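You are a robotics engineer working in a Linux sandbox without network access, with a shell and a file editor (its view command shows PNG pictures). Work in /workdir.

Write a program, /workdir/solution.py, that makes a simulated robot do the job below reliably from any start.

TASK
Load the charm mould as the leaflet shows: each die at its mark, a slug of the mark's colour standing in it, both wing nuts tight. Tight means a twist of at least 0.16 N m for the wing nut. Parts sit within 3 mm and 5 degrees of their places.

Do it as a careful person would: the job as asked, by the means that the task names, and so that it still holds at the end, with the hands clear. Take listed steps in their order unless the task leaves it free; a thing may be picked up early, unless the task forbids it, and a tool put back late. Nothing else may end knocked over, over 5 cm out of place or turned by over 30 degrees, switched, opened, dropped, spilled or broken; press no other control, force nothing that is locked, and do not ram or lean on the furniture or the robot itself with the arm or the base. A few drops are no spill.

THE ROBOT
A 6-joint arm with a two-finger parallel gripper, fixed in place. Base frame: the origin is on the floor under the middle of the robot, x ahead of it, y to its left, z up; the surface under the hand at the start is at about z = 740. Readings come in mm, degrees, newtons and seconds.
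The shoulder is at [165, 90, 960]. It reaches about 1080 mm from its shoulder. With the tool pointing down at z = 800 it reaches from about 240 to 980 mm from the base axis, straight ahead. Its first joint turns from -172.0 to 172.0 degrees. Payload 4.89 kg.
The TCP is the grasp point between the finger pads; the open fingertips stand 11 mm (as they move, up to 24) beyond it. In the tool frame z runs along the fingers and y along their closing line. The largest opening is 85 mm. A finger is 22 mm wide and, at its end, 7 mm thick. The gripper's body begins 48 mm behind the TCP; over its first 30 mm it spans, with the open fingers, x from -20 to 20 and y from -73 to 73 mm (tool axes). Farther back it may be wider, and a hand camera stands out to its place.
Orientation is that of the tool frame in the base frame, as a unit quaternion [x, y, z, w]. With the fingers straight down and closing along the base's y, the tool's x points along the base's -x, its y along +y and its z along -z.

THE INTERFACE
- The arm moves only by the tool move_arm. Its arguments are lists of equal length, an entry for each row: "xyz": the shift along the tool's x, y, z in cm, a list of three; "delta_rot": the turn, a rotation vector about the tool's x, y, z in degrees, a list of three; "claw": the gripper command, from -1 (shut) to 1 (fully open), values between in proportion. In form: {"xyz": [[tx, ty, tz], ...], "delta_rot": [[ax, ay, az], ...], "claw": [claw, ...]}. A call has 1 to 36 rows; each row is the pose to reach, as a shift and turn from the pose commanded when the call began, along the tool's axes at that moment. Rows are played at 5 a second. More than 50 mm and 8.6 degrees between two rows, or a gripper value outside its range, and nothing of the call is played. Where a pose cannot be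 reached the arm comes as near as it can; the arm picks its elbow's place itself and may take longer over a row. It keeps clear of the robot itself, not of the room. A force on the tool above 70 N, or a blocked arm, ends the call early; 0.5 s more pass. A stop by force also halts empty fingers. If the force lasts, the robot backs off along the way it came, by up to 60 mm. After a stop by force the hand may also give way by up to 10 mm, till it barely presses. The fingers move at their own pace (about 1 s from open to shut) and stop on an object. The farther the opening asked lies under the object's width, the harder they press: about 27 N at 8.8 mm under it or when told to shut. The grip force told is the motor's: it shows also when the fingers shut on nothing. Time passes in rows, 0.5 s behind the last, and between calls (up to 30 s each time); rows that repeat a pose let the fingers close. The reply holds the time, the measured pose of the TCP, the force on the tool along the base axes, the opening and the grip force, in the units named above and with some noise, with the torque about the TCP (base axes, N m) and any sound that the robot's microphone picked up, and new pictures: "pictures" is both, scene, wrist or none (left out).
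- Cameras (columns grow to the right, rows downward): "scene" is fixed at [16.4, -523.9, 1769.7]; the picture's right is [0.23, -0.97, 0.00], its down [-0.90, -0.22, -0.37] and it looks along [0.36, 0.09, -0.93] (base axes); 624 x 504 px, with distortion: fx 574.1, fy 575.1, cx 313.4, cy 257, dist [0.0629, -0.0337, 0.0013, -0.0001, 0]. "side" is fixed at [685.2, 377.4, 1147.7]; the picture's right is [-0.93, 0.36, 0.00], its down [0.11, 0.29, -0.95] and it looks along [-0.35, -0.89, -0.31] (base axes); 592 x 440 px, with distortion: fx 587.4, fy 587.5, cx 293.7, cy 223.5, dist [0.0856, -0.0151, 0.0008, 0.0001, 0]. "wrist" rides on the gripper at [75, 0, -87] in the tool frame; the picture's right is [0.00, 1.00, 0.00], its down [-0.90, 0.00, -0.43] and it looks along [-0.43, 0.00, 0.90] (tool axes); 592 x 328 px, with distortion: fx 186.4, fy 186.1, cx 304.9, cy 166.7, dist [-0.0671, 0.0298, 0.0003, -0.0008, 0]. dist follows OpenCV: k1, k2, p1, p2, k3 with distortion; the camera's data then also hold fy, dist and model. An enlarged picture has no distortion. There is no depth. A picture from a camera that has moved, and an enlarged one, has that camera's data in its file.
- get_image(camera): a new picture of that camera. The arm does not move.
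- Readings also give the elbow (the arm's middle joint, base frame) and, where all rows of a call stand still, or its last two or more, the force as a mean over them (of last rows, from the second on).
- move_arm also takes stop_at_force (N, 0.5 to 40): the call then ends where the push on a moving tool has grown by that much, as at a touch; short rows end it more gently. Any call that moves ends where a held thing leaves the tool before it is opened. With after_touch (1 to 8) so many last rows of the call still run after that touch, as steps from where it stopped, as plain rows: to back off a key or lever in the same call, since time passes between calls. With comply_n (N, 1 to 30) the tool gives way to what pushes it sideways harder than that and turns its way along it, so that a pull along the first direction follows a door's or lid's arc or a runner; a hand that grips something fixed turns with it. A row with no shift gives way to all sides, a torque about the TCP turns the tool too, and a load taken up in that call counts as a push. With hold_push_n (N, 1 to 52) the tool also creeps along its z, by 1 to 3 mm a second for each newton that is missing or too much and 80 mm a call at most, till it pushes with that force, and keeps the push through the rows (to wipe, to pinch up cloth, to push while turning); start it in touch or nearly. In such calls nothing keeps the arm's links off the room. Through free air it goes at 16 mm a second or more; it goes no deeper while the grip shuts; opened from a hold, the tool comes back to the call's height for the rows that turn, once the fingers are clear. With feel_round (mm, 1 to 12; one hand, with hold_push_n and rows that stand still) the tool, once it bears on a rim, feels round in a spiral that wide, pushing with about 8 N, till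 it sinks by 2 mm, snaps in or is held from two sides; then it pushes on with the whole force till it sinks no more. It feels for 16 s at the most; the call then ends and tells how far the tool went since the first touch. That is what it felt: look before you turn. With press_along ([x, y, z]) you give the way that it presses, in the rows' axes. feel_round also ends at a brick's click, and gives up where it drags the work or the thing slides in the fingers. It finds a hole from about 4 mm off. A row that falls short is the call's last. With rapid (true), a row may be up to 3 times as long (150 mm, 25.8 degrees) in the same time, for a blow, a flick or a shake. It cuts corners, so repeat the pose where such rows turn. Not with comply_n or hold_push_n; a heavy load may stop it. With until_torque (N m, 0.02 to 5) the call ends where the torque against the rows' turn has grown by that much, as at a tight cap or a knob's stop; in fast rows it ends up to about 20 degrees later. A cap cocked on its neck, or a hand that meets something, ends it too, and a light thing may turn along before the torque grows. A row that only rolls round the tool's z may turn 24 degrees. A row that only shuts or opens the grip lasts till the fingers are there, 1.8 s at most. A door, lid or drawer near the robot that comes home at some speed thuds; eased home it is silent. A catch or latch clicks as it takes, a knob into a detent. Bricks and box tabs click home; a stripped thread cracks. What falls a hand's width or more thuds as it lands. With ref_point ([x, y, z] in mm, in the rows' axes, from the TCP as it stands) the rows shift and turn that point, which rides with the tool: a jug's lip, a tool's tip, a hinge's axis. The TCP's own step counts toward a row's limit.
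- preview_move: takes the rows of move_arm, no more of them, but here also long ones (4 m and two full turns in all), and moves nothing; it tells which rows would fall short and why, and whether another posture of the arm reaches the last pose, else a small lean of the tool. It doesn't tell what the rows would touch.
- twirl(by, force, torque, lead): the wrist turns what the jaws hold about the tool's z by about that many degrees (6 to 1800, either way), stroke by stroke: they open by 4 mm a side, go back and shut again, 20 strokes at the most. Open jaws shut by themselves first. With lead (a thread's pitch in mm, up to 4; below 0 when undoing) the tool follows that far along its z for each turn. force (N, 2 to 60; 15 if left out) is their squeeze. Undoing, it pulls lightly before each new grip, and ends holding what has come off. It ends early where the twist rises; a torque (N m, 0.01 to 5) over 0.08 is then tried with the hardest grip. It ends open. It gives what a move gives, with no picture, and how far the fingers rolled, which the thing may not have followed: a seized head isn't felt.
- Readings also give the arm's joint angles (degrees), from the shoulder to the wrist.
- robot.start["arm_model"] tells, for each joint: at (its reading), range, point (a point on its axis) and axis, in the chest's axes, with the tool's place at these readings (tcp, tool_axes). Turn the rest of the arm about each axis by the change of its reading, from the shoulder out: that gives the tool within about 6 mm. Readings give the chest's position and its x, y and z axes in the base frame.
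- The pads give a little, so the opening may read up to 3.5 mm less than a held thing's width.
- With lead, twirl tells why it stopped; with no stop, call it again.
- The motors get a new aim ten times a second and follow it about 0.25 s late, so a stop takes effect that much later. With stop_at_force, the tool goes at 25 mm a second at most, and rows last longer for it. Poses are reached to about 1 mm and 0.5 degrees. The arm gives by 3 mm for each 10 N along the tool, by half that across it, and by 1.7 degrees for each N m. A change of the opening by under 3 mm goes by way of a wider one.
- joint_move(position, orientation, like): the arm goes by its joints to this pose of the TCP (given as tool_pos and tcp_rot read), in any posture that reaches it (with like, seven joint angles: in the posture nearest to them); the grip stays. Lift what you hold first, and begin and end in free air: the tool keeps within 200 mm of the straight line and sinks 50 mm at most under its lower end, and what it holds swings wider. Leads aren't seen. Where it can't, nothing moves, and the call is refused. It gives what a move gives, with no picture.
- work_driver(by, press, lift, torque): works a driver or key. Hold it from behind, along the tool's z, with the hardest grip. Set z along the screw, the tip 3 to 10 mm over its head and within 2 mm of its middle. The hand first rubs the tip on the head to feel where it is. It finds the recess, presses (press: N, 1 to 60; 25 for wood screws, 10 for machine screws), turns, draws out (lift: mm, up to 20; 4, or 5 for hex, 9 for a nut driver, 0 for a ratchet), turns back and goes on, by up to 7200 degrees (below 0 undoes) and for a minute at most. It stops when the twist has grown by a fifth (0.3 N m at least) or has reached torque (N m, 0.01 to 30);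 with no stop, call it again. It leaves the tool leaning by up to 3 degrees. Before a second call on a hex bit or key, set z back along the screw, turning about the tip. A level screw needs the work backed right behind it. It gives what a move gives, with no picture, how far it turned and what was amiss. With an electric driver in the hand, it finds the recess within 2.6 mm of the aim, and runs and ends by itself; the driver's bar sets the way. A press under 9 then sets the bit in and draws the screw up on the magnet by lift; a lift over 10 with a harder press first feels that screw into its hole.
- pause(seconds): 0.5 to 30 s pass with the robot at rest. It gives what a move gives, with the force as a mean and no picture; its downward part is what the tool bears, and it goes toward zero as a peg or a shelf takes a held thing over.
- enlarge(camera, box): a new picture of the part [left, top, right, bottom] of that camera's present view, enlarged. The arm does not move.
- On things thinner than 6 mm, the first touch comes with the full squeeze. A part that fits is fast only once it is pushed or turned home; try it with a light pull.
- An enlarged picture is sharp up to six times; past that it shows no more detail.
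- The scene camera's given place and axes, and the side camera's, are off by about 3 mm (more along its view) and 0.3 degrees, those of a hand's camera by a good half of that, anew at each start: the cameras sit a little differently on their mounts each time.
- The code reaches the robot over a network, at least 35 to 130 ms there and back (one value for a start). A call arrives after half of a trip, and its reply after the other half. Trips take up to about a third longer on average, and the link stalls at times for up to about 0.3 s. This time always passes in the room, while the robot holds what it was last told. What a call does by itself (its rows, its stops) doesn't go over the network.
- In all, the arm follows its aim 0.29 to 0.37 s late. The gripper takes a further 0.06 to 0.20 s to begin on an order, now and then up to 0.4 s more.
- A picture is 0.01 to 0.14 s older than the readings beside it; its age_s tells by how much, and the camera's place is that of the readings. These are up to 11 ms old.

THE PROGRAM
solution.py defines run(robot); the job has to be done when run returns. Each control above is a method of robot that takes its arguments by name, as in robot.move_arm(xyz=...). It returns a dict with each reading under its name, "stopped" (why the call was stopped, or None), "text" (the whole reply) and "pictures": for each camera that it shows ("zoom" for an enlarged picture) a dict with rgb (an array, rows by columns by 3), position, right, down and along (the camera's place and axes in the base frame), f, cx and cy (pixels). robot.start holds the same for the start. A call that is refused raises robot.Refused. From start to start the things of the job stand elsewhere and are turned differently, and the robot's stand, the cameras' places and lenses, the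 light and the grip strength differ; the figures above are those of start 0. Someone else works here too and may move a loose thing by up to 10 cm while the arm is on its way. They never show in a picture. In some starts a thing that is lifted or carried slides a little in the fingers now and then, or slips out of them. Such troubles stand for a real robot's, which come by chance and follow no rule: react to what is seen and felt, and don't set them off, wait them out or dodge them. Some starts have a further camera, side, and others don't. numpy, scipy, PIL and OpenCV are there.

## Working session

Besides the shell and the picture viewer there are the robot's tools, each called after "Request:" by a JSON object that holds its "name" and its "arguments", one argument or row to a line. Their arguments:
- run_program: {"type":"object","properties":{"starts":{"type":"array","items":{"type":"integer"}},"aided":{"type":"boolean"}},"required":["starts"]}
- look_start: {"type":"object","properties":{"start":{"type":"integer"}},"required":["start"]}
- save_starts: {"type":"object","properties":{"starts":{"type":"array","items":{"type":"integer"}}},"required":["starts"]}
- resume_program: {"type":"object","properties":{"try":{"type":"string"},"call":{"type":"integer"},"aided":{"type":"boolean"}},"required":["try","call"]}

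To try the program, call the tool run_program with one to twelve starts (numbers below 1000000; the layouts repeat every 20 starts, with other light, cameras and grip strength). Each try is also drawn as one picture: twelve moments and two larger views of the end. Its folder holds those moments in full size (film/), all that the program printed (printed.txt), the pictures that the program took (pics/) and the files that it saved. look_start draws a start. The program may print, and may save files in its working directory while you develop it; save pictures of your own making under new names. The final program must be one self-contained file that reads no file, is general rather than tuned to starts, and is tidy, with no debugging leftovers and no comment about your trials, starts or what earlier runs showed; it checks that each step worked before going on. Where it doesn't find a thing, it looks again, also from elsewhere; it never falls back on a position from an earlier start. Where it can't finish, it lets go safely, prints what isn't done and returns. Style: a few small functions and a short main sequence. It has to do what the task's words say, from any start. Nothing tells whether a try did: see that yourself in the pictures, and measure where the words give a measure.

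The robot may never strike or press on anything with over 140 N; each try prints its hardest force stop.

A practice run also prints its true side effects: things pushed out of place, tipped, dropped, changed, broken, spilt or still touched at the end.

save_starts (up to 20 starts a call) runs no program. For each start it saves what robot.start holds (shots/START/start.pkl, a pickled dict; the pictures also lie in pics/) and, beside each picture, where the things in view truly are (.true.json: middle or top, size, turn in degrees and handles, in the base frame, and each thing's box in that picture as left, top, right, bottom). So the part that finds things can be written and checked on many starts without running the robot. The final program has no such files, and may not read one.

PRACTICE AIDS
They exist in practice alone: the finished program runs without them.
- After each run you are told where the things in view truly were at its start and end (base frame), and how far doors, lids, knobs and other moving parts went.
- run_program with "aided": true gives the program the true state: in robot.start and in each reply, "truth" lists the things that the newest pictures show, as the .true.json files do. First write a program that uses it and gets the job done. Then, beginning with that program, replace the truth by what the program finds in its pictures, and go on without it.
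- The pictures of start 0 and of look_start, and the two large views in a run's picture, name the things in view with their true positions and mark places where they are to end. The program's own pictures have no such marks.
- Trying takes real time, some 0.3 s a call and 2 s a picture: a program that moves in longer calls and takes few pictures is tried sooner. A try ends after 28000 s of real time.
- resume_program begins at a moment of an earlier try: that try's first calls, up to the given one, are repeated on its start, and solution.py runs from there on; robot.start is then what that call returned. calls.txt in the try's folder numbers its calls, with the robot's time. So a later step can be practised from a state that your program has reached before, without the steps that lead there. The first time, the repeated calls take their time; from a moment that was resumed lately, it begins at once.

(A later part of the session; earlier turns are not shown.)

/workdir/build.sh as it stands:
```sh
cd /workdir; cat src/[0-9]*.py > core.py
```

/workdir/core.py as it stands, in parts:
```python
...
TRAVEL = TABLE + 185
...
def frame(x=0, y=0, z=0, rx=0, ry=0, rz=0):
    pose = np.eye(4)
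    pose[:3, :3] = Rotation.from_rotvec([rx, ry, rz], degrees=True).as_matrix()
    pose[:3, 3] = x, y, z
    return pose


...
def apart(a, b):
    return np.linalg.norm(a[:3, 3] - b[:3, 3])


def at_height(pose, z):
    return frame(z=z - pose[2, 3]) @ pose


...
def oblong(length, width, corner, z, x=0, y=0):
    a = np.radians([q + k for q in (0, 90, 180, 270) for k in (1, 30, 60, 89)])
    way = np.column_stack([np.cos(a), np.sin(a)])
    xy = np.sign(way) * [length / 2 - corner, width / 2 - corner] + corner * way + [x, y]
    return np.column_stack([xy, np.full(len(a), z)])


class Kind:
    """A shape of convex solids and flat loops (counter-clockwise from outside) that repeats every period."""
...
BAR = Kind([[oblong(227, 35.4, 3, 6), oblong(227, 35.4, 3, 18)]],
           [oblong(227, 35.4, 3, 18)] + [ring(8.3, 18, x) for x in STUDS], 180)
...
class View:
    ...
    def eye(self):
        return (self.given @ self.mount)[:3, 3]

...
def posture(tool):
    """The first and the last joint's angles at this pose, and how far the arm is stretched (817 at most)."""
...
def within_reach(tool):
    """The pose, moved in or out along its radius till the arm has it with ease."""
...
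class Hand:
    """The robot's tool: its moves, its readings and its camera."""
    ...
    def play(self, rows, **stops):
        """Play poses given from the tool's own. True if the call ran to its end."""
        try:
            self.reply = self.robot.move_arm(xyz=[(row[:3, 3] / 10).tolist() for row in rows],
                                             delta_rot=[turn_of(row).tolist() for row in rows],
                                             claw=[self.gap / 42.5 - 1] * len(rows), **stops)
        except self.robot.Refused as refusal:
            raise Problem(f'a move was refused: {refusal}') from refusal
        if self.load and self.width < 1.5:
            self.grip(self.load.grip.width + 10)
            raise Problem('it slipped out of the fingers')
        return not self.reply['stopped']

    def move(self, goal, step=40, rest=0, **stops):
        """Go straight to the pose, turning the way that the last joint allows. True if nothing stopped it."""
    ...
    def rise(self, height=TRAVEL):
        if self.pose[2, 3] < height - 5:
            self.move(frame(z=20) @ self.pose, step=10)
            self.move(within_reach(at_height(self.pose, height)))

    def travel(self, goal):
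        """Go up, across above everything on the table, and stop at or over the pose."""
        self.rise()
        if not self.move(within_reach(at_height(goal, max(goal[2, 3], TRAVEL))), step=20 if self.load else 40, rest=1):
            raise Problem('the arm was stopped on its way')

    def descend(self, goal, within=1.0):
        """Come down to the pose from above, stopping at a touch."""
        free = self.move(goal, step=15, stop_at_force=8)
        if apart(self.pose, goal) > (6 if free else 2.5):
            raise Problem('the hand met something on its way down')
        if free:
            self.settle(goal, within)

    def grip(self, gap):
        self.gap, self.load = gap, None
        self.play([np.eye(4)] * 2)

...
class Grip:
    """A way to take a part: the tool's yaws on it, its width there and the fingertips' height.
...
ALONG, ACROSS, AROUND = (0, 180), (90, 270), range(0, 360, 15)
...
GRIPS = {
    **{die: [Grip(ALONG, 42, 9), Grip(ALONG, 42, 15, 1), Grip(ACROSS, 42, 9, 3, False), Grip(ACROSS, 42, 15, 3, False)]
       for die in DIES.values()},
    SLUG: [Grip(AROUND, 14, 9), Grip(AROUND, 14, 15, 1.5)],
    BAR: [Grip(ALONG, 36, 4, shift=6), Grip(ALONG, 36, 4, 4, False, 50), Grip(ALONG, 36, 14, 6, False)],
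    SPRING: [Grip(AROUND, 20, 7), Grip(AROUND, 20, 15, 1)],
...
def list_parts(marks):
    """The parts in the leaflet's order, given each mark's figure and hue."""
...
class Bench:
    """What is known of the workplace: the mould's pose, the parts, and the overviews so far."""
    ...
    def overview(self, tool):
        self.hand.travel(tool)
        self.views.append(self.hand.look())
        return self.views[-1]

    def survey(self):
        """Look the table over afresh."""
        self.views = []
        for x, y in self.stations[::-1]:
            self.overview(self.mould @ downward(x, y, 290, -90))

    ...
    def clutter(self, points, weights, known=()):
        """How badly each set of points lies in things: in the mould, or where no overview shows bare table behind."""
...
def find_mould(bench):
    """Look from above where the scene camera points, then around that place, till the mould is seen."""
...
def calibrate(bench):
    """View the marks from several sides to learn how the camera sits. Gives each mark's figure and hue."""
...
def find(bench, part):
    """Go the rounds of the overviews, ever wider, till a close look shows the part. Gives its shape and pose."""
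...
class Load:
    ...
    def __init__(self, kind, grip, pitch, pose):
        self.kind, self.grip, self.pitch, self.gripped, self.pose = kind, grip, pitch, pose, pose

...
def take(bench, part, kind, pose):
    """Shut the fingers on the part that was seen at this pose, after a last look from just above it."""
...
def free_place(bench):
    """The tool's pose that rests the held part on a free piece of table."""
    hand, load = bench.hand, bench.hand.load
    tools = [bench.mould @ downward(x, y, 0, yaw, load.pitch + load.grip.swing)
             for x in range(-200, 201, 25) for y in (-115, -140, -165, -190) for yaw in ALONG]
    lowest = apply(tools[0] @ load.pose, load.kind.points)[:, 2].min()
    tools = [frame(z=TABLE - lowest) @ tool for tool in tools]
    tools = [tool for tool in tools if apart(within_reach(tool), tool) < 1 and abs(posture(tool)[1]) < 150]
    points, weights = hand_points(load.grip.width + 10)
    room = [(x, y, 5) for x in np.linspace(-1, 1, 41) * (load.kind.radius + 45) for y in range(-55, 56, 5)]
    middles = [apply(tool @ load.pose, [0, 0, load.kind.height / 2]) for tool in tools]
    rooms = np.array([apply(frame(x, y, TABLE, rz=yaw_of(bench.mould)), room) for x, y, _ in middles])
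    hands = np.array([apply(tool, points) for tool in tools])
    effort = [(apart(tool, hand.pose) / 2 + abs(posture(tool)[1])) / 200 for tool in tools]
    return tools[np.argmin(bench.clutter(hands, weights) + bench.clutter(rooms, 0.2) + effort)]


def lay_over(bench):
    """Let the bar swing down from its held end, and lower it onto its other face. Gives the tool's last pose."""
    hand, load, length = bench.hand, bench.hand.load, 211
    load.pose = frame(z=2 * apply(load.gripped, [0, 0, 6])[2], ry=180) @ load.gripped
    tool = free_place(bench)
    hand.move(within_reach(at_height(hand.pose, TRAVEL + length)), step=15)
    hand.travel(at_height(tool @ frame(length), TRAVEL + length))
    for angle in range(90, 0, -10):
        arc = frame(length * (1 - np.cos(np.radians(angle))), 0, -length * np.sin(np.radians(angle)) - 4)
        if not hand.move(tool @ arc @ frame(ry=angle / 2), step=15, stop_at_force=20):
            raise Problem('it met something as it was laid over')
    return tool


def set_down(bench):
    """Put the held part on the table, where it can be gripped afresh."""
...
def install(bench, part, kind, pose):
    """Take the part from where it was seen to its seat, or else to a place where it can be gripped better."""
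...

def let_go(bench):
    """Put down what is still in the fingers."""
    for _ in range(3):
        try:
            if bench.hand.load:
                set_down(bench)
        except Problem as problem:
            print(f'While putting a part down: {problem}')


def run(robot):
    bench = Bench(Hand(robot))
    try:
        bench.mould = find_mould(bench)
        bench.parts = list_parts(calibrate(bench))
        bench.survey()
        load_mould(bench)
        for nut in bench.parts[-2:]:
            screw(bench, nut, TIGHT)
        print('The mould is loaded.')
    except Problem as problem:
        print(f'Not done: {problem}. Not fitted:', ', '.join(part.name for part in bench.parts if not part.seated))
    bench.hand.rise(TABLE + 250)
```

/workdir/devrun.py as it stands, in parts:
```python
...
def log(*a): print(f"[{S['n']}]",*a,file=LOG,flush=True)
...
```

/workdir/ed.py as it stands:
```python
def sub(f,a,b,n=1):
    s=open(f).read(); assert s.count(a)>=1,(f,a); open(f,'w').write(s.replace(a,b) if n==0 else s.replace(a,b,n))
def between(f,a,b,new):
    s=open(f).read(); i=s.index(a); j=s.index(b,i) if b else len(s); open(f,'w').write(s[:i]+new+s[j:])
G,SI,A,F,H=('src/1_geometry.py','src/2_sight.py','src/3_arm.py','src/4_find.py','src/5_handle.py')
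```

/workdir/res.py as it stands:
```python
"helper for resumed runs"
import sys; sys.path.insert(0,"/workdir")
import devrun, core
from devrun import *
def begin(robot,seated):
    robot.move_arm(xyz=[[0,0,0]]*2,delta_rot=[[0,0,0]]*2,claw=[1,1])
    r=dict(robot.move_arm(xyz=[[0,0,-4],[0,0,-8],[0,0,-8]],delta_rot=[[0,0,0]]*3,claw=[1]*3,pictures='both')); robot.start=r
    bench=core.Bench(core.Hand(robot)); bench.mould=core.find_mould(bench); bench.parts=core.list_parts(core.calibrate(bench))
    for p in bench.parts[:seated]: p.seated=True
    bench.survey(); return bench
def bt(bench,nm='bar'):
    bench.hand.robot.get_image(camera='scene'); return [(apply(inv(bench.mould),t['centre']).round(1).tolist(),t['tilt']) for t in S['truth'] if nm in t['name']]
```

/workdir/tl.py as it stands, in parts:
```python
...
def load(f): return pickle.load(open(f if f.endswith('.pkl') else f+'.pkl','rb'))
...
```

Request:
{"name": "run_program", "arguments": {
  "starts": [3,9,14,31],
  "aided": true
}}

```text
start 3: the program ran to its end; ended at 82 s after 49 calls; force stops 0; side effects: none; picture: runs/023_start3/film.png
truly, at the start (base frame, mm): flower die middle [464.0, 229.0, 751.0], turned -41.0 degrees; plastic slug middle [443.0, -171.0, 751.0], turned 32.0 degrees; star die middle [422.0, 32.0, 751.0], turned -94.0 degrees; plastic slug middle [486.0, -21.0, 751.0], turned -169.0 degrees; heart die middle [590.0, 250.0, 751.0], turned 138.0 degrees; plastic slug middle [479.0, -63.0, 751.0], turned -109.0 degrees; press bar middle [706.0, 45.0, 749.0], turned -90.0 degrees; die spring middle [709.0, -121.0, 752.0], turned 130.0 degrees; die spring middle [646.0, 161.0, 752.0], turned 67.0 degrees; wing nut middle [670.0, -177.0, 750.0],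 turned -43.0 degrees; wing nut middle [693.0, -290.0, 750.0], turned -149.0 degrees; mould base middle [553.0, 45.0, 792.0], turned -90.0 degrees
truly, at the end (base frame, mm): flower die middle [464.0, 229.0, 751.0], turned -41.0 degrees; plastic slug middle [443.0, -171.0, 751.0], turned 32.0 degrees; star die middle [422.0, 32.0, 751.0], turned -94.0 degrees; plastic slug middle [486.0, -21.0, 751.0], turned -169.0 degrees; heart die middle [590.0, 250.0, 751.0], turned 138.0 degrees; plastic slug middle [479.0, -63.0, 751.0], turned -109.0 degrees; press bar middle [708.0, 37.0, 749.0], turned -90.0 degrees; die spring middle [709.0, -121.0, 752.0], turned 130.0 degrees; die spring middle [646.0, 161.0, 752.0], turned 67.0 degrees; wing nut middle [670.0, -177.0, 750.0], turned -43.0 degrees; wing nut middle [693.0, -290.0, 750.0], turned -149.0 degrees; mould base middle [553.0, 45.0, 792.0], turned -90.0 degrees; leaflet middle [898.0, 111.0, 873.0], turned -91.0 degrees; tall stem middle [750.0, 353.0, 818.0], turned -90.0 degrees
Traceback (most recent call last):
  File "/workdir/devrun.py", line 56, in run
    try: (main or core.run)(R(robot))
         ~~~~~~~~~~~~~~~~~~^^^^^^^^^^
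  File "/workdir/exp3.py", line 8, in main
    core.set_down(bench); hand.rise(); log('EXP flipped',bt(bench)); bench.survey()
    ~~~~~~~~~~~~~^^^^^^^
  File "/workdir/devrun.py", line 30, in g
    try: r=f(*a,**k)
           ~^^^^^^^^
  File "/workdir/core.py", line 845, in set_down
    tool = lay_over(bench)
  File "/workdir/core.py", line 832, in lay_over
    hand.move(within_reach(at_height(hand.pose, TRAVEL + length)), step=15)
    ~~~~~~~~~^^^^^^^^^^^^^^^^^^^^^^^^^^^^^^^^^^^^^^^^^^^^^^^^^^^^^^^^^^^^^^
  File "/workdir/core.py", line 431, in move
    return all(self.play(inv(path[k]) @ path[k + 1:k + 21], **stops) for k in range(0, len(path) - 1, 20))
  File "/workdir/core.py", line 431, in <genexpr>
    return all(self.play(inv(path[k]) @ path[k + 1:k + 21], **stops) for k in range(0, len(path) - 1, 20))
               ~~~~~~~~~^^^^^^^^^^^^^^^^^^^^^^^^^^^^^^^^^^^^^^^^^^^^
  File "/workdir/core.py", line 418, in play
    raise Problem('it slipped out of the fingers')
core.Problem: it slipped out of the fingers

start 9: the program ran to its end; ended at 71 s after 43 calls; force stops 0; side effects: none; picture: runs/023_start9/film.png
truly, at the start (base frame, mm): flower die middle [546.0, -269.0, 751.0], turned -76.0 degrees; plastic slug middle [431.0, -600.0, 751.0], turned -98.0 degrees; star die middle [634.0, -240.0, 751.0], turned -115.0 degrees; plastic slug middle [469.0, -662.0, 751.0], turned 52.0 degrees; heart die middle [673.0, -304.0, 751.0], turned -18.0 degrees; plastic slug middle [391.0, -485.0, 751.0], turned -3.0 degrees; press bar middle [671.0, -573.0, 749.0], turned -128.0 degrees; die spring middle [565.0, -583.0, 752.0], turned -111.0 degrees; die spring middle [425.0, -670.0, 752.0], turned 167.0 degrees; wing nut middle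 [395.0, -803.0, 750.0], turned -170.0 degrees; wing nut middle [362.0, -717.0, 750.0], turned 68.0 degrees; flower centre middle [764.0, -198.0, 746.0], turned -135.0 degrees; mould base middle [529.0, -465.0, 792.0], turned -135.0 degrees; ladybird middle [813.0, -248.0, 746.0], turned -105.0 degrees; flower centre middle [813.0, -149.0, 746.0], turned -135.0 degrees; flower centre middle [863.0, -198.0, 746.0], turned -135.0 degrees
truly, at the end (base frame, mm): flower die middle [546.0, -269.0, 751.0], turned -76.0 degrees; plastic slug middle [431.0, -600.0, 751.0], turned -98.0 degrees; star die middle [634.0, -240.0, 751.0], turned -115.0 degrees; plastic slug middle [469.0, -662.0, 751.0], turned 52.0 degrees; heart die middle [673.0, -304.0, 751.0], turned -18.0 degrees; plastic slug middle [391.0, -485.0, 751.0], turned -3.0 degrees; press bar middle [625.0, -600.0, 749.0], turned -127.0 degrees; die spring middle [565.0, -583.0, 752.0], turned -111.0 degrees; die spring middle [425.0, -670.0, 752.0], turned 167.0 degrees; wing nut middle [395.0, -803.0, 750.0], turned -170.0 degrees; wing nut middle [362.0, -717.0, 750.0], turned 68.0 degrees; tall stem middle [886.0, -387.0, 818.0], turned -135.0 degrees; leaflet middle [769.0, -708.0, 873.0], turned -139.0 degrees; mould base middle [529.0, -465.0, 792.0], turned -135.0 degrees; short stem middle [918.0, -354.0, 798.0], turned -135.0 degrees; ladybird middle [813.0, -248.0, 746.0], turned -105.0 degrees
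Traceback (most recent call last):
  File "/workdir/devrun.py", line 56, in run
    try: (main or core.run)(R(robot))
         ~~~~~~~~~~~~~~~~~~^^^^^^^^^^
  File "/workdir/exp3.py", line 6, in main
    kind,pose=core.find(bench,part); core.take(bench,part,kind,pose); core.GRIPS[BAR]=old
                                     ~~~~~~~~~^^^^^^^^^^^^^^^^^^^^^^
  File "/workdir/devrun.py", line 30, in g
    try: r=f(*a,**k)
           ~^^^^^^^^
  File "/workdir/core.py", line 785, in take
    raise Problem('it is not where it was seen')
core.Problem: it is not where it was seen

start 14: the program ran to its end; ended at 71 s after 40 calls; force stops 0; side effects: none; picture: runs/023_start14/film.png
truly, at the start (base frame, mm): flower die middle [672.0, -165.0, 751.0], turned 14.0 degrees; plastic slug middle [396.0, -469.0, 751.0], turned -81.0 degrees; star die middle [538.0, -168.0, 751.0], turned 1.0 degrees; plastic slug middle [477.0, -592.0, 751.0], turned 168.0 degrees; heart die middle [814.0, -339.0, 751.0], turned 22.0 degrees; plastic slug middle [469.0, -649.0, 751.0], turned -120.0 degrees; press bar middle [759.0, -561.0, 749.0], turned -136.0 degrees; die spring middle [446.0, -497.0, 752.0], turned -178.0 degrees; die spring middle [655.0, -592.0, 752.0], turned 18.0 degrees; wing nut middle [503.0, -712.0, 750.0], turned 132.0 degrees; wing nut middle [359.0, -695.0, 750.0], turned -145.0 degrees
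truly, at the end (base frame, mm): flower die middle [672.0, -165.0, 751.0], turned 14.0 degrees; plastic slug middle [396.0, -469.0, 751.0], turned -81.0 degrees; star die middle [538.0, -168.0, 751.0], turned 1.0 degrees; plastic slug middle [477.0, -592.0, 751.0], turned 168.0 degrees; heart die middle [814.0, -339.0, 751.0], turned 22.0 degrees; plastic slug middle [469.0, -649.0, 751.0], turned -120.0 degrees; press bar middle [759.0, -561.0, 749.0], turned -136.0 degrees; die spring middle [446.0, -497.0, 752.0], turned -178.0 degrees; die spring middle [655.0, -592.0, 752.0], turned 18.0 degrees; wing nut middle [503.0, -712.0, 750.0], turned 132.0 degrees; wing nut middle [359.0, -695.0, 750.0], turned -145.0 degrees; mould base middle [600.0, -465.0, 792.0], turned -135.0 degrees; leaflet middle [885.0, -694.0, 873.0], turned -136.0 degrees; tall stem middle [957.0, -387.0, 818.0], turned -135.0 degrees; short stem middle [989.0, -354.0, 798.0], turned -135.0 degrees; ladybird middle [884.0, -247.0, 746.0], turned -105.0 degrees
Traceback (most recent call last):
  File "/workdir/devrun.py", line 56, in run
    try: (main or core.run)(R(robot))
         ~~~~~~~~~~~~~~~~~~^^^^^^^^^^
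  File "/workdir/exp3.py", line 6, in main
    kind,pose=core.find(bench,part); core.take(bench,part,kind,pose); core.GRIPS[BAR]=old
                                     ~~~~~~~~~^^^^^^^^^^^^^^^^^^^^^^
  File "/workdir/devrun.py", line 30, in g
    try: r=f(*a,**k)
           ~^^^^^^^^
  File "/workdir/core.py", line 785, in take
    raise Problem('it is not where it was seen')
core.Problem: it is not where it was seen

start 31: the program ran to its end; ended at 117 s after 62 calls; force stops 0; side effects: md bar is still touched; picture: runs/023_start31/film.png
truly, at the start (base frame, mm): flower die middle [639.0, 195.0, 751.0], turned -12.0 degrees; plastic slug middle [621.0, -245.0, 751.0], turned 116.0 degrees; star die middle [539.0, 249.0, 751.0], turned -96.0 degrees; plastic slug middle [570.0, -218.0, 751.0], turned -10.0 degrees; heart die middle [733.0, 284.0, 751.0], turned 162.0 degrees; plastic slug middle [442.0, -73.0, 751.0], turned 28.0 degrees; press bar middle [762.0, 77.0, 749.0], turned -102.0 degrees; die spring middle [621.0, -180.0, 752.0], turned 62.0 degrees; die spring middle [534.0, -288.0, 752.0], turned -39.0 degrees; wing nut middle [688.0, -145.0, 750.0], turned -18.0 degrees; wing nut middle [654.0, -335.0, 750.0], turned -81.0 degrees; mould base middle [603.0, -5.0, 792.0], turned -90.0 degrees
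truly, at the end (base frame, mm): flower die middle [639.0, 195.0, 751.0], turned -12.0 degrees; plastic slug middle [621.0, -245.0, 751.0], turned 116.0 degrees; star die middle [539.0, 249.0, 751.0], turned -96.0 degrees; plastic slug middle [570.0, -218.0, 751.0], turned -10.0 degrees; heart die middle [733.0, 284.0, 751.0], turned 162.0 degrees; plastic slug middle [442.0, -75.0, 751.0], turned 28.0 degrees; press bar middle [439.0, -75.0, 771.0], turned 90.0 degrees; die spring middle [621.0, -180.0, 752.0], turned 62.0 degrees; die spring middle [534.0, -288.0, 752.0], turned -39.0 degrees; wing nut middle [688.0, -145.0, 750.0], turned -18.0 degrees; wing nut middle [654.0, -335.0, 750.0], turned -81.0 degrees; mould base middle [603.0, -5.0, 792.0], turned -90.0 degrees; flower centre middle [580.0, 350.0, 746.0], turned -90.0 degrees; ladybird middle [650.0, 350.0, 746.0], turned -60.0 degrees; flower centre middle [580.0, 420.0, 746.0], turned -90.0 degrees
Traceback (most recent call last):
  File "/workdir/devrun.py", line 56, in run
    try: (main or core.run)(R(robot))
         ~~~~~~~~~~~~~~~~~~^^^^^^^^^^
  File "/workdir/exp3.py", line 8, in main
    core.set_down(bench); hand.rise(); log('EXP flipped',bt(bench)); bench.survey()
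    ~~~~~~~~~~~~~^^^^^^^
  File "/workdir/devrun.py", line 30, in g
    try: r=f(*a,**k)
           ~^^^^^^^^
  File "/workdir/core.py", line 849, in set_down
    hand.descend(frame(z=16) @ tool, 3)
    ~~~~~~~~~~~~^^^^^^^^^^^^^^^^^^^^^^^
  File "/workdir/core.py", line 456, in descend
    raise Problem('the hand met something on its way down')
core.Problem: the hand met something on its way down
```

```bash
cd /workdir; for s in 3 9 14 31; do python3 ev.py runs/023_start$s; done
```

```text
[39] find press bar BAR truth press bar d=[-0.9 0.45 0.02] yaw 0.0 tilt 0 sc [0.95, 0.77]
    w36 tips 7.5 fits False roll -106 stretch 536 lean 0 at [-1. 152. 0.]
  ! [48] mv 20 {} t80.5 [706.9, -53.9, 889.6] j6 -106.7 F[0.5, 0.3, 0.2] T[0.01, -0.05, 0.0] g0.1 stopped in row 10: the held thing left the tool; the com
   [49] set_down PROBLEM it slipped out of the fingers
[39] find press bar BAR truth press bar d=[-0.46 1.18 -0.05] yaw -0.1 tilt 0 sc [1.03, 0.77]
    w36 tips 7.5 fits False roll 82 stretch 724 lean 0 at [-25. 176. -0.]
  MOVED None BAR [658.85 -559.45 740. 0. 0. 52.43] sc [0.35] truth press bar d=[34.2 40.11 -0.04] yaw -0.6 tilt 0
[37] find press bar BAR truth press bar d=[0.39 0.94 0.03] yaw -0.1 tilt 0 sc [0.96, 0.76]
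    w36 tips 7.5 fits False roll -97 stretch 780 lean 0 at [-46. 180. 0.]
  MOVED None BAR [757.26 -562.3 740. 0. 0. 44.07] sc [0.59] truth press bar d=[-1.45 -1.65 0.04] yaw 0.1 tilt 0
[39] find press bar BAR truth press bar d=[-0.33 -0.54 0.02] yaw 0.3 tilt 0 sc [1.09, 0.7]
    w36 tips 7.5 fits False roll -91 stretch 571 lean 0 at [-82. 158. -0.]
   [62] set_down PROBLEM the hand met something on its way down
```

```bash
cd /workdir; grep -A30 "take None" runs/023_start31/log.txt | cut -c1-150; grep -A30 "take None" runs/023_start3/log.txt | cut -c1-150 | head -4;  grep  "calibrate" runs/023_start31/log.txt
```

```text
[48] take None cpu 0.4
    [49] move_arm 20 {} t82.6 [741.5, -17.6, 1064.8] j6 -91.1 F[-0.2, 1.0, -3.1] T[-0.31, 0.08, 0.0] g36.2 
    [50] move_arm 5 {} t84.3 [743.4, -17.1, 1135.3] j6 -91.0 F[0.3, -0.4, -3.7] T[-0.26, 0.06, 0.01] g36.2 
    [51] move_arm 20 {} t89.2 [467.2, 210.5, 1135.1] j6 85.1 F[-0.6, -0.5, -3.1] T[0.26, 0.05, 0.0] g36.2 
    [52] move_arm 3 {} t90.7 [438.1, 231.7, 1134.5] j6 104.4 F[0.4, -0.4, -2.6] T[0.3, 0.03, 0.0] g36.2 
    [53] move_arm 11 {'stop_at_force': 20} t97.6 [437.6, 229.6, 982.0] j6 73.7 F[-0.2, -1.1, -2.6] T[0.17, 0.04, 0.05] g36.2 
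    [54] move_arm 3 {'stop_at_force': 20} t99.7 [439.5, 195.2, 976.4] j6 71.4 F[-0.3, -0.2, -3.0] T[0.23, 0.01, 0.04] g36.2 
    [55] move_arm 3 {'stop_at_force': 20} t102.0 [438.2, 159.3, 966.9] j6 69.0 F[-0.8, 0.2, -3.5] T[0.2, 0.01, -0.01] g36.2 
    [56] move_arm 3 {'stop_at_force': 20} t104.1 [439.7, 125.8, 949.3] j6 67.6 F[-0.1, 0.1, -3.5] T[0.23, -0.01, 0.01] g36.2 
    [57] move_arm 3 {'stop_at_force': 20} t106.3 [437.4, 97.0, 932.0] j6 66.5 F[0.0, 0.5, -3.0] T[0.23, 0.01, 0.01] g36.2 
    [58] move_arm 3 {'stop_at_force': 20} t108.5 [438.4, 70.5, 904.5] j6 66.1 F[-0.4, -0.8, -2.7] T[0.25, -0.03, 0.01] g36.2 
    [59] move_arm 3 {'stop_at_force': 20} t110.8 [437.0, 47.1, 875.4] j6 66.0 F[-0.7, 0.0, -3.5] T[0.26, 0.04, -0.01] g36.2 
    [60] move_arm 3 {'stop_at_force': 20} t113.0 [440.1, 32.8, 840.0] j6 67.9 F[-0.3, 0.1, -3.2] T[0.29, -0.02, 0.02] g36.2 
    [61] move_arm 3 {'stop_at_force': 20} t115.1 [437.8, 22.9, 805.8] j6 69.7 F[-0.5, 0.3, -2.8] T[0.31, -0.03, -0.03] g36.2 
    [62] move_arm 2 {'stop_at_force': 8} t116.7 [438.7, 20.6, 795.3] j6 71.3 F[0.2, 0.1, -2.2] T[0.13, -0.02, 0.0] g36.2 stopped in row 2: the force o
[62] set_down PROBLEM the hand met something on its way down
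[62] end real 100 cpu 15
[47] take None cpu 0.5
    [48] move_arm 20 {} t80.5 [706.9, -53.9, 889.6] j6 -106.7 F[0.5, 0.3, 0.2] T[0.01, -0.05, 0.0] g0.1 stopped in row 10: the held thing left the too
    [49] move_arm 2 {} t82.4 [707.2, -54.1, 888.4] j6 -106.7 F[-0.08, 0.09, -0.15] T[-0.01, -0.04, -0.01] g46.5 
[49] set_down PROBLEM it slipped out of the fingers
[26] calibrate [('flower', 74), ('star', -85), ('heart', 9)] [602.49  -5.81 740.43  -0.    -0.   -90.21] mount [ 0.18  0.02 -1.16 -0.03  0.14  0.1 ] cpu 0.9
```

```bash
cd /workdir; python3 - <<'EOF'
from ed import *
sub(A,"if self.load and self.width < 1.5:","if self.load and self.width < self.gap + 1.5:")
sub(H,"""    hand.travel(tool)
    part.tried.append(tool)
    hand.descend(frame(z=kind.height + 23 - grip.tips) @ tool, 2)
""","""    lookout = frame(z=kind.height + 20 - grip.tips + max(grip.shift, 3)) @ tool @ frame(-grip.shift)
    hand.travel(lookout)
    part.tried.append(tool)
    hand.descend(lookout, 2)
""")
sub(H,"self.kind, self.grip, self.pitch, self.gripped, self.pose = kind, grip, pitch, pose, pose","self.kind, self.grip, self.pitch, self.gripped, self.pose, self.tried = kind, grip, pitch, pose, pose, []")
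sub(H,"""    effort = [(apart(tool, hand.pose) / 2 + abs(posture(tool)[1])) / 200 for tool in tools]
    return tools[np.argmin(bench.clutter(hands, weights) + bench.clutter(rooms, 0.2) + effort)]
""","""    effort = [(apart(tool, hand.pose) / 2 + abs(posture(tool)[1])) / 200
              + 9 * any(apart(tool, old) < 60 for old in load.tried) for tool in tools]
    load.tried.append(tools[np.argmin(bench.clutter(hands, weights) + bench.clutter(rooms, 0.2) + effort)])
    return load.tried[-1]
""")
sub(H,"""    tool = free_place(bench)
    hand.move(within_reach(at_height(hand.pose, TRAVEL + length)), step=15)
""","""    tool = free_place(bench)
    hand.gap = hand.width - 3.5  # a light grip, so that the bar can pivot in it
    hand.play([np.eye(4)] * 4)
    hand.move(within_reach(at_height(hand.pose, TRAVEL + length)), step=15)
""")
between(H,"def let_go(","def run(",'''def let_go(bench):
    """Put down what is still in the fingers."""
    for _ in range(3):
        try:
            if bench.hand.load:
                set_down(bench)
        except Problem as problem:
            print(f'While putting a part down: {problem}')
    if bench.hand.width < bench.hand.gap - 5 or bench.hand.load or not bench.hand.gap:
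        bench.hand.grip(bench.hand.width + 10)


''')
sub(H,"if bench.hand.width < bench.hand.gap - 5 or bench.hand.load or not bench.hand.gap:","if bench.hand.load or not bench.hand.gap:")
EOF
sh build.sh
cat > exp3.py <<'EOF'
from res import *
def main(robot):
    bench=core.Bench(core.Hand(robot)); bench.mould=core.find_mould(bench); bench.parts=core.list_parts(core.calibrate(bench)); bench.survey()
    hand=bench.hand; part=bench.parts[6]; flips=0
    for _ in range(6):
        kind,pose=core.find(bench,part)
        try:
            if kind is BAR:
                if flips==2: break
                old=core.GRIPS[BAR]; core.GRIPS[BAR]=[Grip(ALONG,36,7.5,0,False,96,pitches=(0,))]
                try: core.take(bench,part,kind,pose)
                finally: core.GRIPS[BAR]=old
                L=hand.load; L.grip=core.BY_ITS_END; L.gripped=L.gripped@frame(z=6); L.kind=Kind([[oblong(227,35.4,3,z) for z in(0,12)]],[],180)
                core.set_down(bench); flips+=1
            else: core.install(bench,part,kind,pose)
        except Problem as p: core.let_go(bench)
        hand.rise(); log('EXP now',bt(bench)); bench.survey()
def run(robot): devrun.run(robot,main)
EOF
```

```text
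(no output)
```

Request:
{"name": "run_program", "arguments": {
  "starts": [3,14,31],
  "aided": true
}}

```text
start 3: the program ran to its end; ended at 691 s after 273 calls; force stops 0; side effects: none; picture: runs/024_start3/film.png
truly, at the start (base frame, mm): flower die middle [464.0, 229.0, 751.0], turned -41.0 degrees; plastic slug middle [443.0, -171.0, 751.0], turned 32.0 degrees; star die middle [422.0, 32.0, 751.0], turned -94.0 degrees; plastic slug middle [486.0, -21.0, 751.0], turned -169.0 degrees; heart die middle [590.0, 250.0, 751.0], turned 138.0 degrees; plastic slug middle [479.0, -63.0, 751.0], turned -109.0 degrees; press bar middle [706.0, 45.0, 749.0], turned -90.0 degrees; die spring middle [709.0, -121.0, 752.0], turned 130.0 degrees; die spring middle [646.0, 161.0, 752.0], turned 67.0 degrees; wing nut middle [670.0, -177.0, 750.0], turned -43.0 degrees; wing nut middle [693.0, -290.0, 750.0], turned -149.0 degrees; mould base middle [553.0, 45.0, 792.0], turned -90.0 degrees
truly, at the end (base frame, mm): flower die middle [464.0, 229.0, 751.0], turned -41.0 degrees; plastic slug middle [443.0, -171.0, 751.0], turned 32.0 degrees; star die middle [422.0, 32.0, 751.0], turned -94.0 degrees; plastic slug middle [486.0, -21.0, 751.0], turned -169.0 degrees; heart die middle [590.0, 250.0, 751.0], turned 138.0 degrees; plastic slug middle [479.0, -63.0, 751.0], turned -109.0 degrees; press bar middle [362.0, -212.0, 749.0], turned 90.0 degrees; die spring middle [709.0, -121.0, 752.0], turned 130.0 degrees; die spring middle [646.0, 161.0, 752.0], turned 67.0 degrees; wing nut middle [670.0, -177.0, 750.0], turned -43.0 degrees; wing nut middle [693.0, -290.0, 750.0], turned -149.0 degrees; mould base middle [553.0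, 45.0, 792.0], turned -90.0 degrees; leaflet middle [898.0, 111.0, 873.0], turned -91.0 degrees

start 14: the program ran to its end; ended at 553 s after 242 calls; force stops 0; side effects: none; picture: runs/024_start14/film.png
truly, at the start (base frame, mm): flower die middle [672.0, -165.0, 751.0], turned 14.0 degrees; plastic slug middle [396.0, -469.0, 751.0], turned -81.0 degrees; star die middle [538.0, -168.0, 751.0], turned 1.0 degrees; plastic slug middle [477.0, -592.0, 751.0], turned 168.0 degrees; heart die middle [814.0, -339.0, 751.0], turned 22.0 degrees; plastic slug middle [469.0, -649.0, 751.0], turned -120.0 degrees; press bar middle [759.0, -561.0, 749.0], turned -136.0 degrees; die spring middle [446.0, -497.0, 752.0], turned -178.0 degrees; die spring middle [655.0, -592.0, 752.0], turned 18.0 degrees; wing nut middle [503.0, -712.0, 750.0], turned 132.0 degrees; wing nut middle [359.0, -695.0, 750.0], turned -145.0 degrees
truly, at the end (base frame, mm): flower die middle [672.0, -165.0, 751.0], turned 14.0 degrees; plastic slug middle [396.0, -469.0, 751.0], turned -81.0 degrees; star die middle [538.0, -168.0, 751.0], turned 1.0 degrees; plastic slug middle [477.0, -592.0, 751.0], turned 168.0 degrees; heart die middle [814.0, -339.0, 751.0], turned 22.0 degrees; plastic slug middle [469.0, -649.0, 751.0], turned -120.0 degrees; press bar middle [562.0, -342.0, 749.0], turned 45.0 degrees; die spring middle [446.0, -497.0, 752.0], turned -178.0 degrees; die spring middle [655.0, -592.0, 752.0], turned 18.0 degrees; wing nut middle [503.0, -712.0, 750.0], turned 132.0 degrees; wing nut middle [359.0, -695.0, 750.0], turned -145.0 degrees; mould base middle [600.0, -465.0, 792.0], turned -135.0 degrees; leaflet middle [885.0, -694.0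, 873.0], turned -136.0 degrees

start 31: the program ran to its end; ended at 509 s after 218 calls; force stops 0; side effects: none; picture: runs/024_start31/film.png
truly, at the start (base frame, mm): flower die middle [639.0, 195.0, 751.0], turned -12.0 degrees; plastic slug middle [621.0, -245.0, 751.0], turned 116.0 degrees; star die middle [539.0, 249.0, 751.0], turned -96.0 degrees; plastic slug middle [570.0, -218.0, 751.0], turned -10.0 degrees; heart die middle [733.0, 284.0, 751.0], turned 162.0 degrees; plastic slug middle [442.0, -73.0, 751.0], turned 28.0 degrees; press bar middle [762.0, 77.0, 749.0], turned -102.0 degrees; die spring middle [621.0, -180.0, 752.0], turned 62.0 degrees; die spring middle [534.0, -288.0, 752.0], turned -39.0 degrees; wing nut middle [688.0, -145.0, 750.0], turned -18.0 degrees; wing nut middle [654.0, -335.0, 750.0], turned -81.0 degrees; mould base middle [603.0, -5.0, 792.0], turned -90.0 degrees
truly, at the end (base frame, mm): flower die middle [639.0, 195.0, 751.0], turned -12.0 degrees; plastic slug middle [621.0, -245.0, 751.0], turned 116.0 degrees; star die middle [539.0, 249.0, 751.0], turned -96.0 degrees; plastic slug middle [570.0, -218.0, 751.0], turned -10.0 degrees; heart die middle [733.0, 284.0, 751.0], turned 162.0 degrees; plastic slug middle [442.0, -73.0, 751.0], turned 28.0 degrees; press bar middle [439.0, -241.0, 749.0], turned 90.0 degrees; die spring middle [621.0, -180.0, 752.0], turned 62.0 degrees; die spring middle [534.0, -288.0, 752.0], turned -39.0 degrees; wing nut middle [688.0, -145.0, 750.0], turned -18.0 degrees; wing nut middle [654.0, -335.0, 750.0], turned -81.0 degrees; mould base middle [603.0, -5.0, 792.0], turned -90.0 degrees
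```

```bash
cd /workdir; for s in 3 14 31; do python3 ev.py runs/024_start$s; done
```

```text
[49] find press bar BAR truth press bar d=[-0.43 0.89 0.08] yaw 0.1 tilt 0 sc [0.86, 0.68]
    w36 tips 7.5 fits False roll -106 stretch 537 lean 0 at [-1. 152. 0.]
   [73] set_down None
   [76] EXP now [([-220.4, -189.4, 9.4], 180)]
[111] find press bar FLIPPED_BAR truth press bar d=[1.87 -0.36 0.09] yaw -0.4 tilt 180 sc [0.8, 0.85]
    w36 tips 1.5 fits False roll -83 stretch 229 lean 0 at [-220. -187. 0.]
   [136] set_down None
   [139] EXP now [([257.6, -191.8, 9.4], 0)]
[158] find press bar BAR truth press bar d=[1.06 0.08 0.08] yaw -0.5 tilt 0 sc [0.83, 0.76]
    w36 tips 7.5 fits False roll 45 stretch 203 lean 0 at [258. -190. 0.]
   [184] set_down None
   [187] EXP now [([-193.4, -189.3, 9.4], 180)]
[224] find press bar FLIPPED_BAR truth press bar d=[1.56 -0.6 0.05] yaw -0.2 tilt 180 sc [0.8, 0.87]
    w36 tips 1.5 fits False roll -88 stretch 216 lean 0 at [-193. -187. 0.]
   [251] set_down None
   [254] EXP now [([257.6, -190.8, 9.4], 0)]
[273] find press bar BAR truth press bar d=[1.04 0.65 0.04] yaw -0.3 tilt 0 sc [0.87, 0.83]
[37] find press bar BAR truth press bar d=[0.22 0.96 -0.06] yaw 0.0 tilt 0 sc [1.03, 0.74]
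    w36 tips 7.5 fits False roll -98 stretch 780 lean 0 at [-46. 180. -0.]
   [62] set_down None
   [65] EXP now [([-55.6, -114.1, 8.9], 180)]
[89] find press bar BAR truth press bar d=[-0.48 1.04 -0.09] yaw -0.0 tilt 180 sc [0.84, 0.8]
    w36 tips 7.5 fits False roll 97 stretch 517 lean 0 at [-56. -116. -0.]
  MOVED None BAR [562.02 -341.08 740. 0. 0. 44.96] sc [0.69] truth press bar d=[4.28 3.59 -0.09] yaw -0.0 tilt 180
   [95] EXP now [([-55.6, -114.1, 8.9], 180)]
[119] find press bar BAR truth press bar d=[1.95 3.41 -0.08] yaw -0.0 tilt 180 sc [0.83, 0.81]
    w36 tips 7.5 fits False roll -101 stretch 483 lean 0 at [-59. -116. -0.]
  MOVED None BAR [557.33 -345.92 740. 0. 0. 44.69] sc [0.67] truth press bar d=[-0.41 -1.27 -0.07] yaw -0.3 tilt 180
   [125] EXP now [([-55.6, -114.1, 8.9], 180)]
[147] find press bar FLIPPED_BAR truth press bar d=[0.34 0.14 -0.07] yaw 0.0 tilt 180 sc [0.81, 0.84]
    w36 tips 1.5 fits False roll 97 stretch 518 lean 0 at [-56. -114. -0.]
   [173] set_down None
   [176] EXP now [([121.9, -188.4, 8.9], 0)]
[189] find press bar BAR truth press bar d=[-0.25 0.02 -0.07] yaw 0.1 tilt 0 sc [0.98, 0.74]
    w36 tips 7.5 fits False roll 78 stretch 408 lean 0 at [122. -189. -0.]
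   [214] set_down None
   [217] EXP now [([-60.5, -113.4, 8.9], 180)]
[242] find press bar BAR truth press bar d=[-1.62 0.79 -0.07] yaw 0.0 tilt 180 sc [0.83, 0.83]
[39] find press bar BAR truth press bar d=[-0.44 -0.04 0.09] yaw 0.5 tilt 0 sc [1.06, 0.73]
    w36 tips 7.5 fits False roll -91 stretch 571 lean 0 at [-82. 159. 0.]
   [65] set_down None
   [68] EXP now [([-119.6, -164.6, 9.3], 180)]
[87] find press bar FLIPPED_BAR truth press bar d=[-0.25 0.19 0.04] yaw -0.1 tilt 180 sc [0.7, 0.84]
    w36 tips 1.5 fits False roll -108 stretch 257 lean 0 at [-119. -165. 0.]
   [113] set_down None
   [116] EXP now [([233.4, -163.3, 9.3], 0)]
[132] find press bar BAR truth press bar d=[-0.11 -0.67 0.04] yaw 0.1 tilt 0 sc [1.12, 0.72]
    w36 tips 7.5 fits False roll 50 stretch 287 lean 0 at [235. -164. 0.]
   [157] set_down None
   [160] EXP now [([-119.6, -164.6, 9.3], 180)]
[179] find press bar FLIPPED_BAR truth press bar d=[-0.22 -0.02 0.] yaw 0.2 tilt 180 sc [0.67, 0.85]
    w36 tips 1.5 fits False roll -108 stretch 258 lean 0 at [-119. -165. 0.]
   [204] set_down None
   [207] EXP now [([235.4, -163.3, 9.3], 0)]
[218] find press bar BAR truth press bar d=[-0.29 -0.59 0.01] yaw -0.0 tilt 0 sc [1.12, 0.74]
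```

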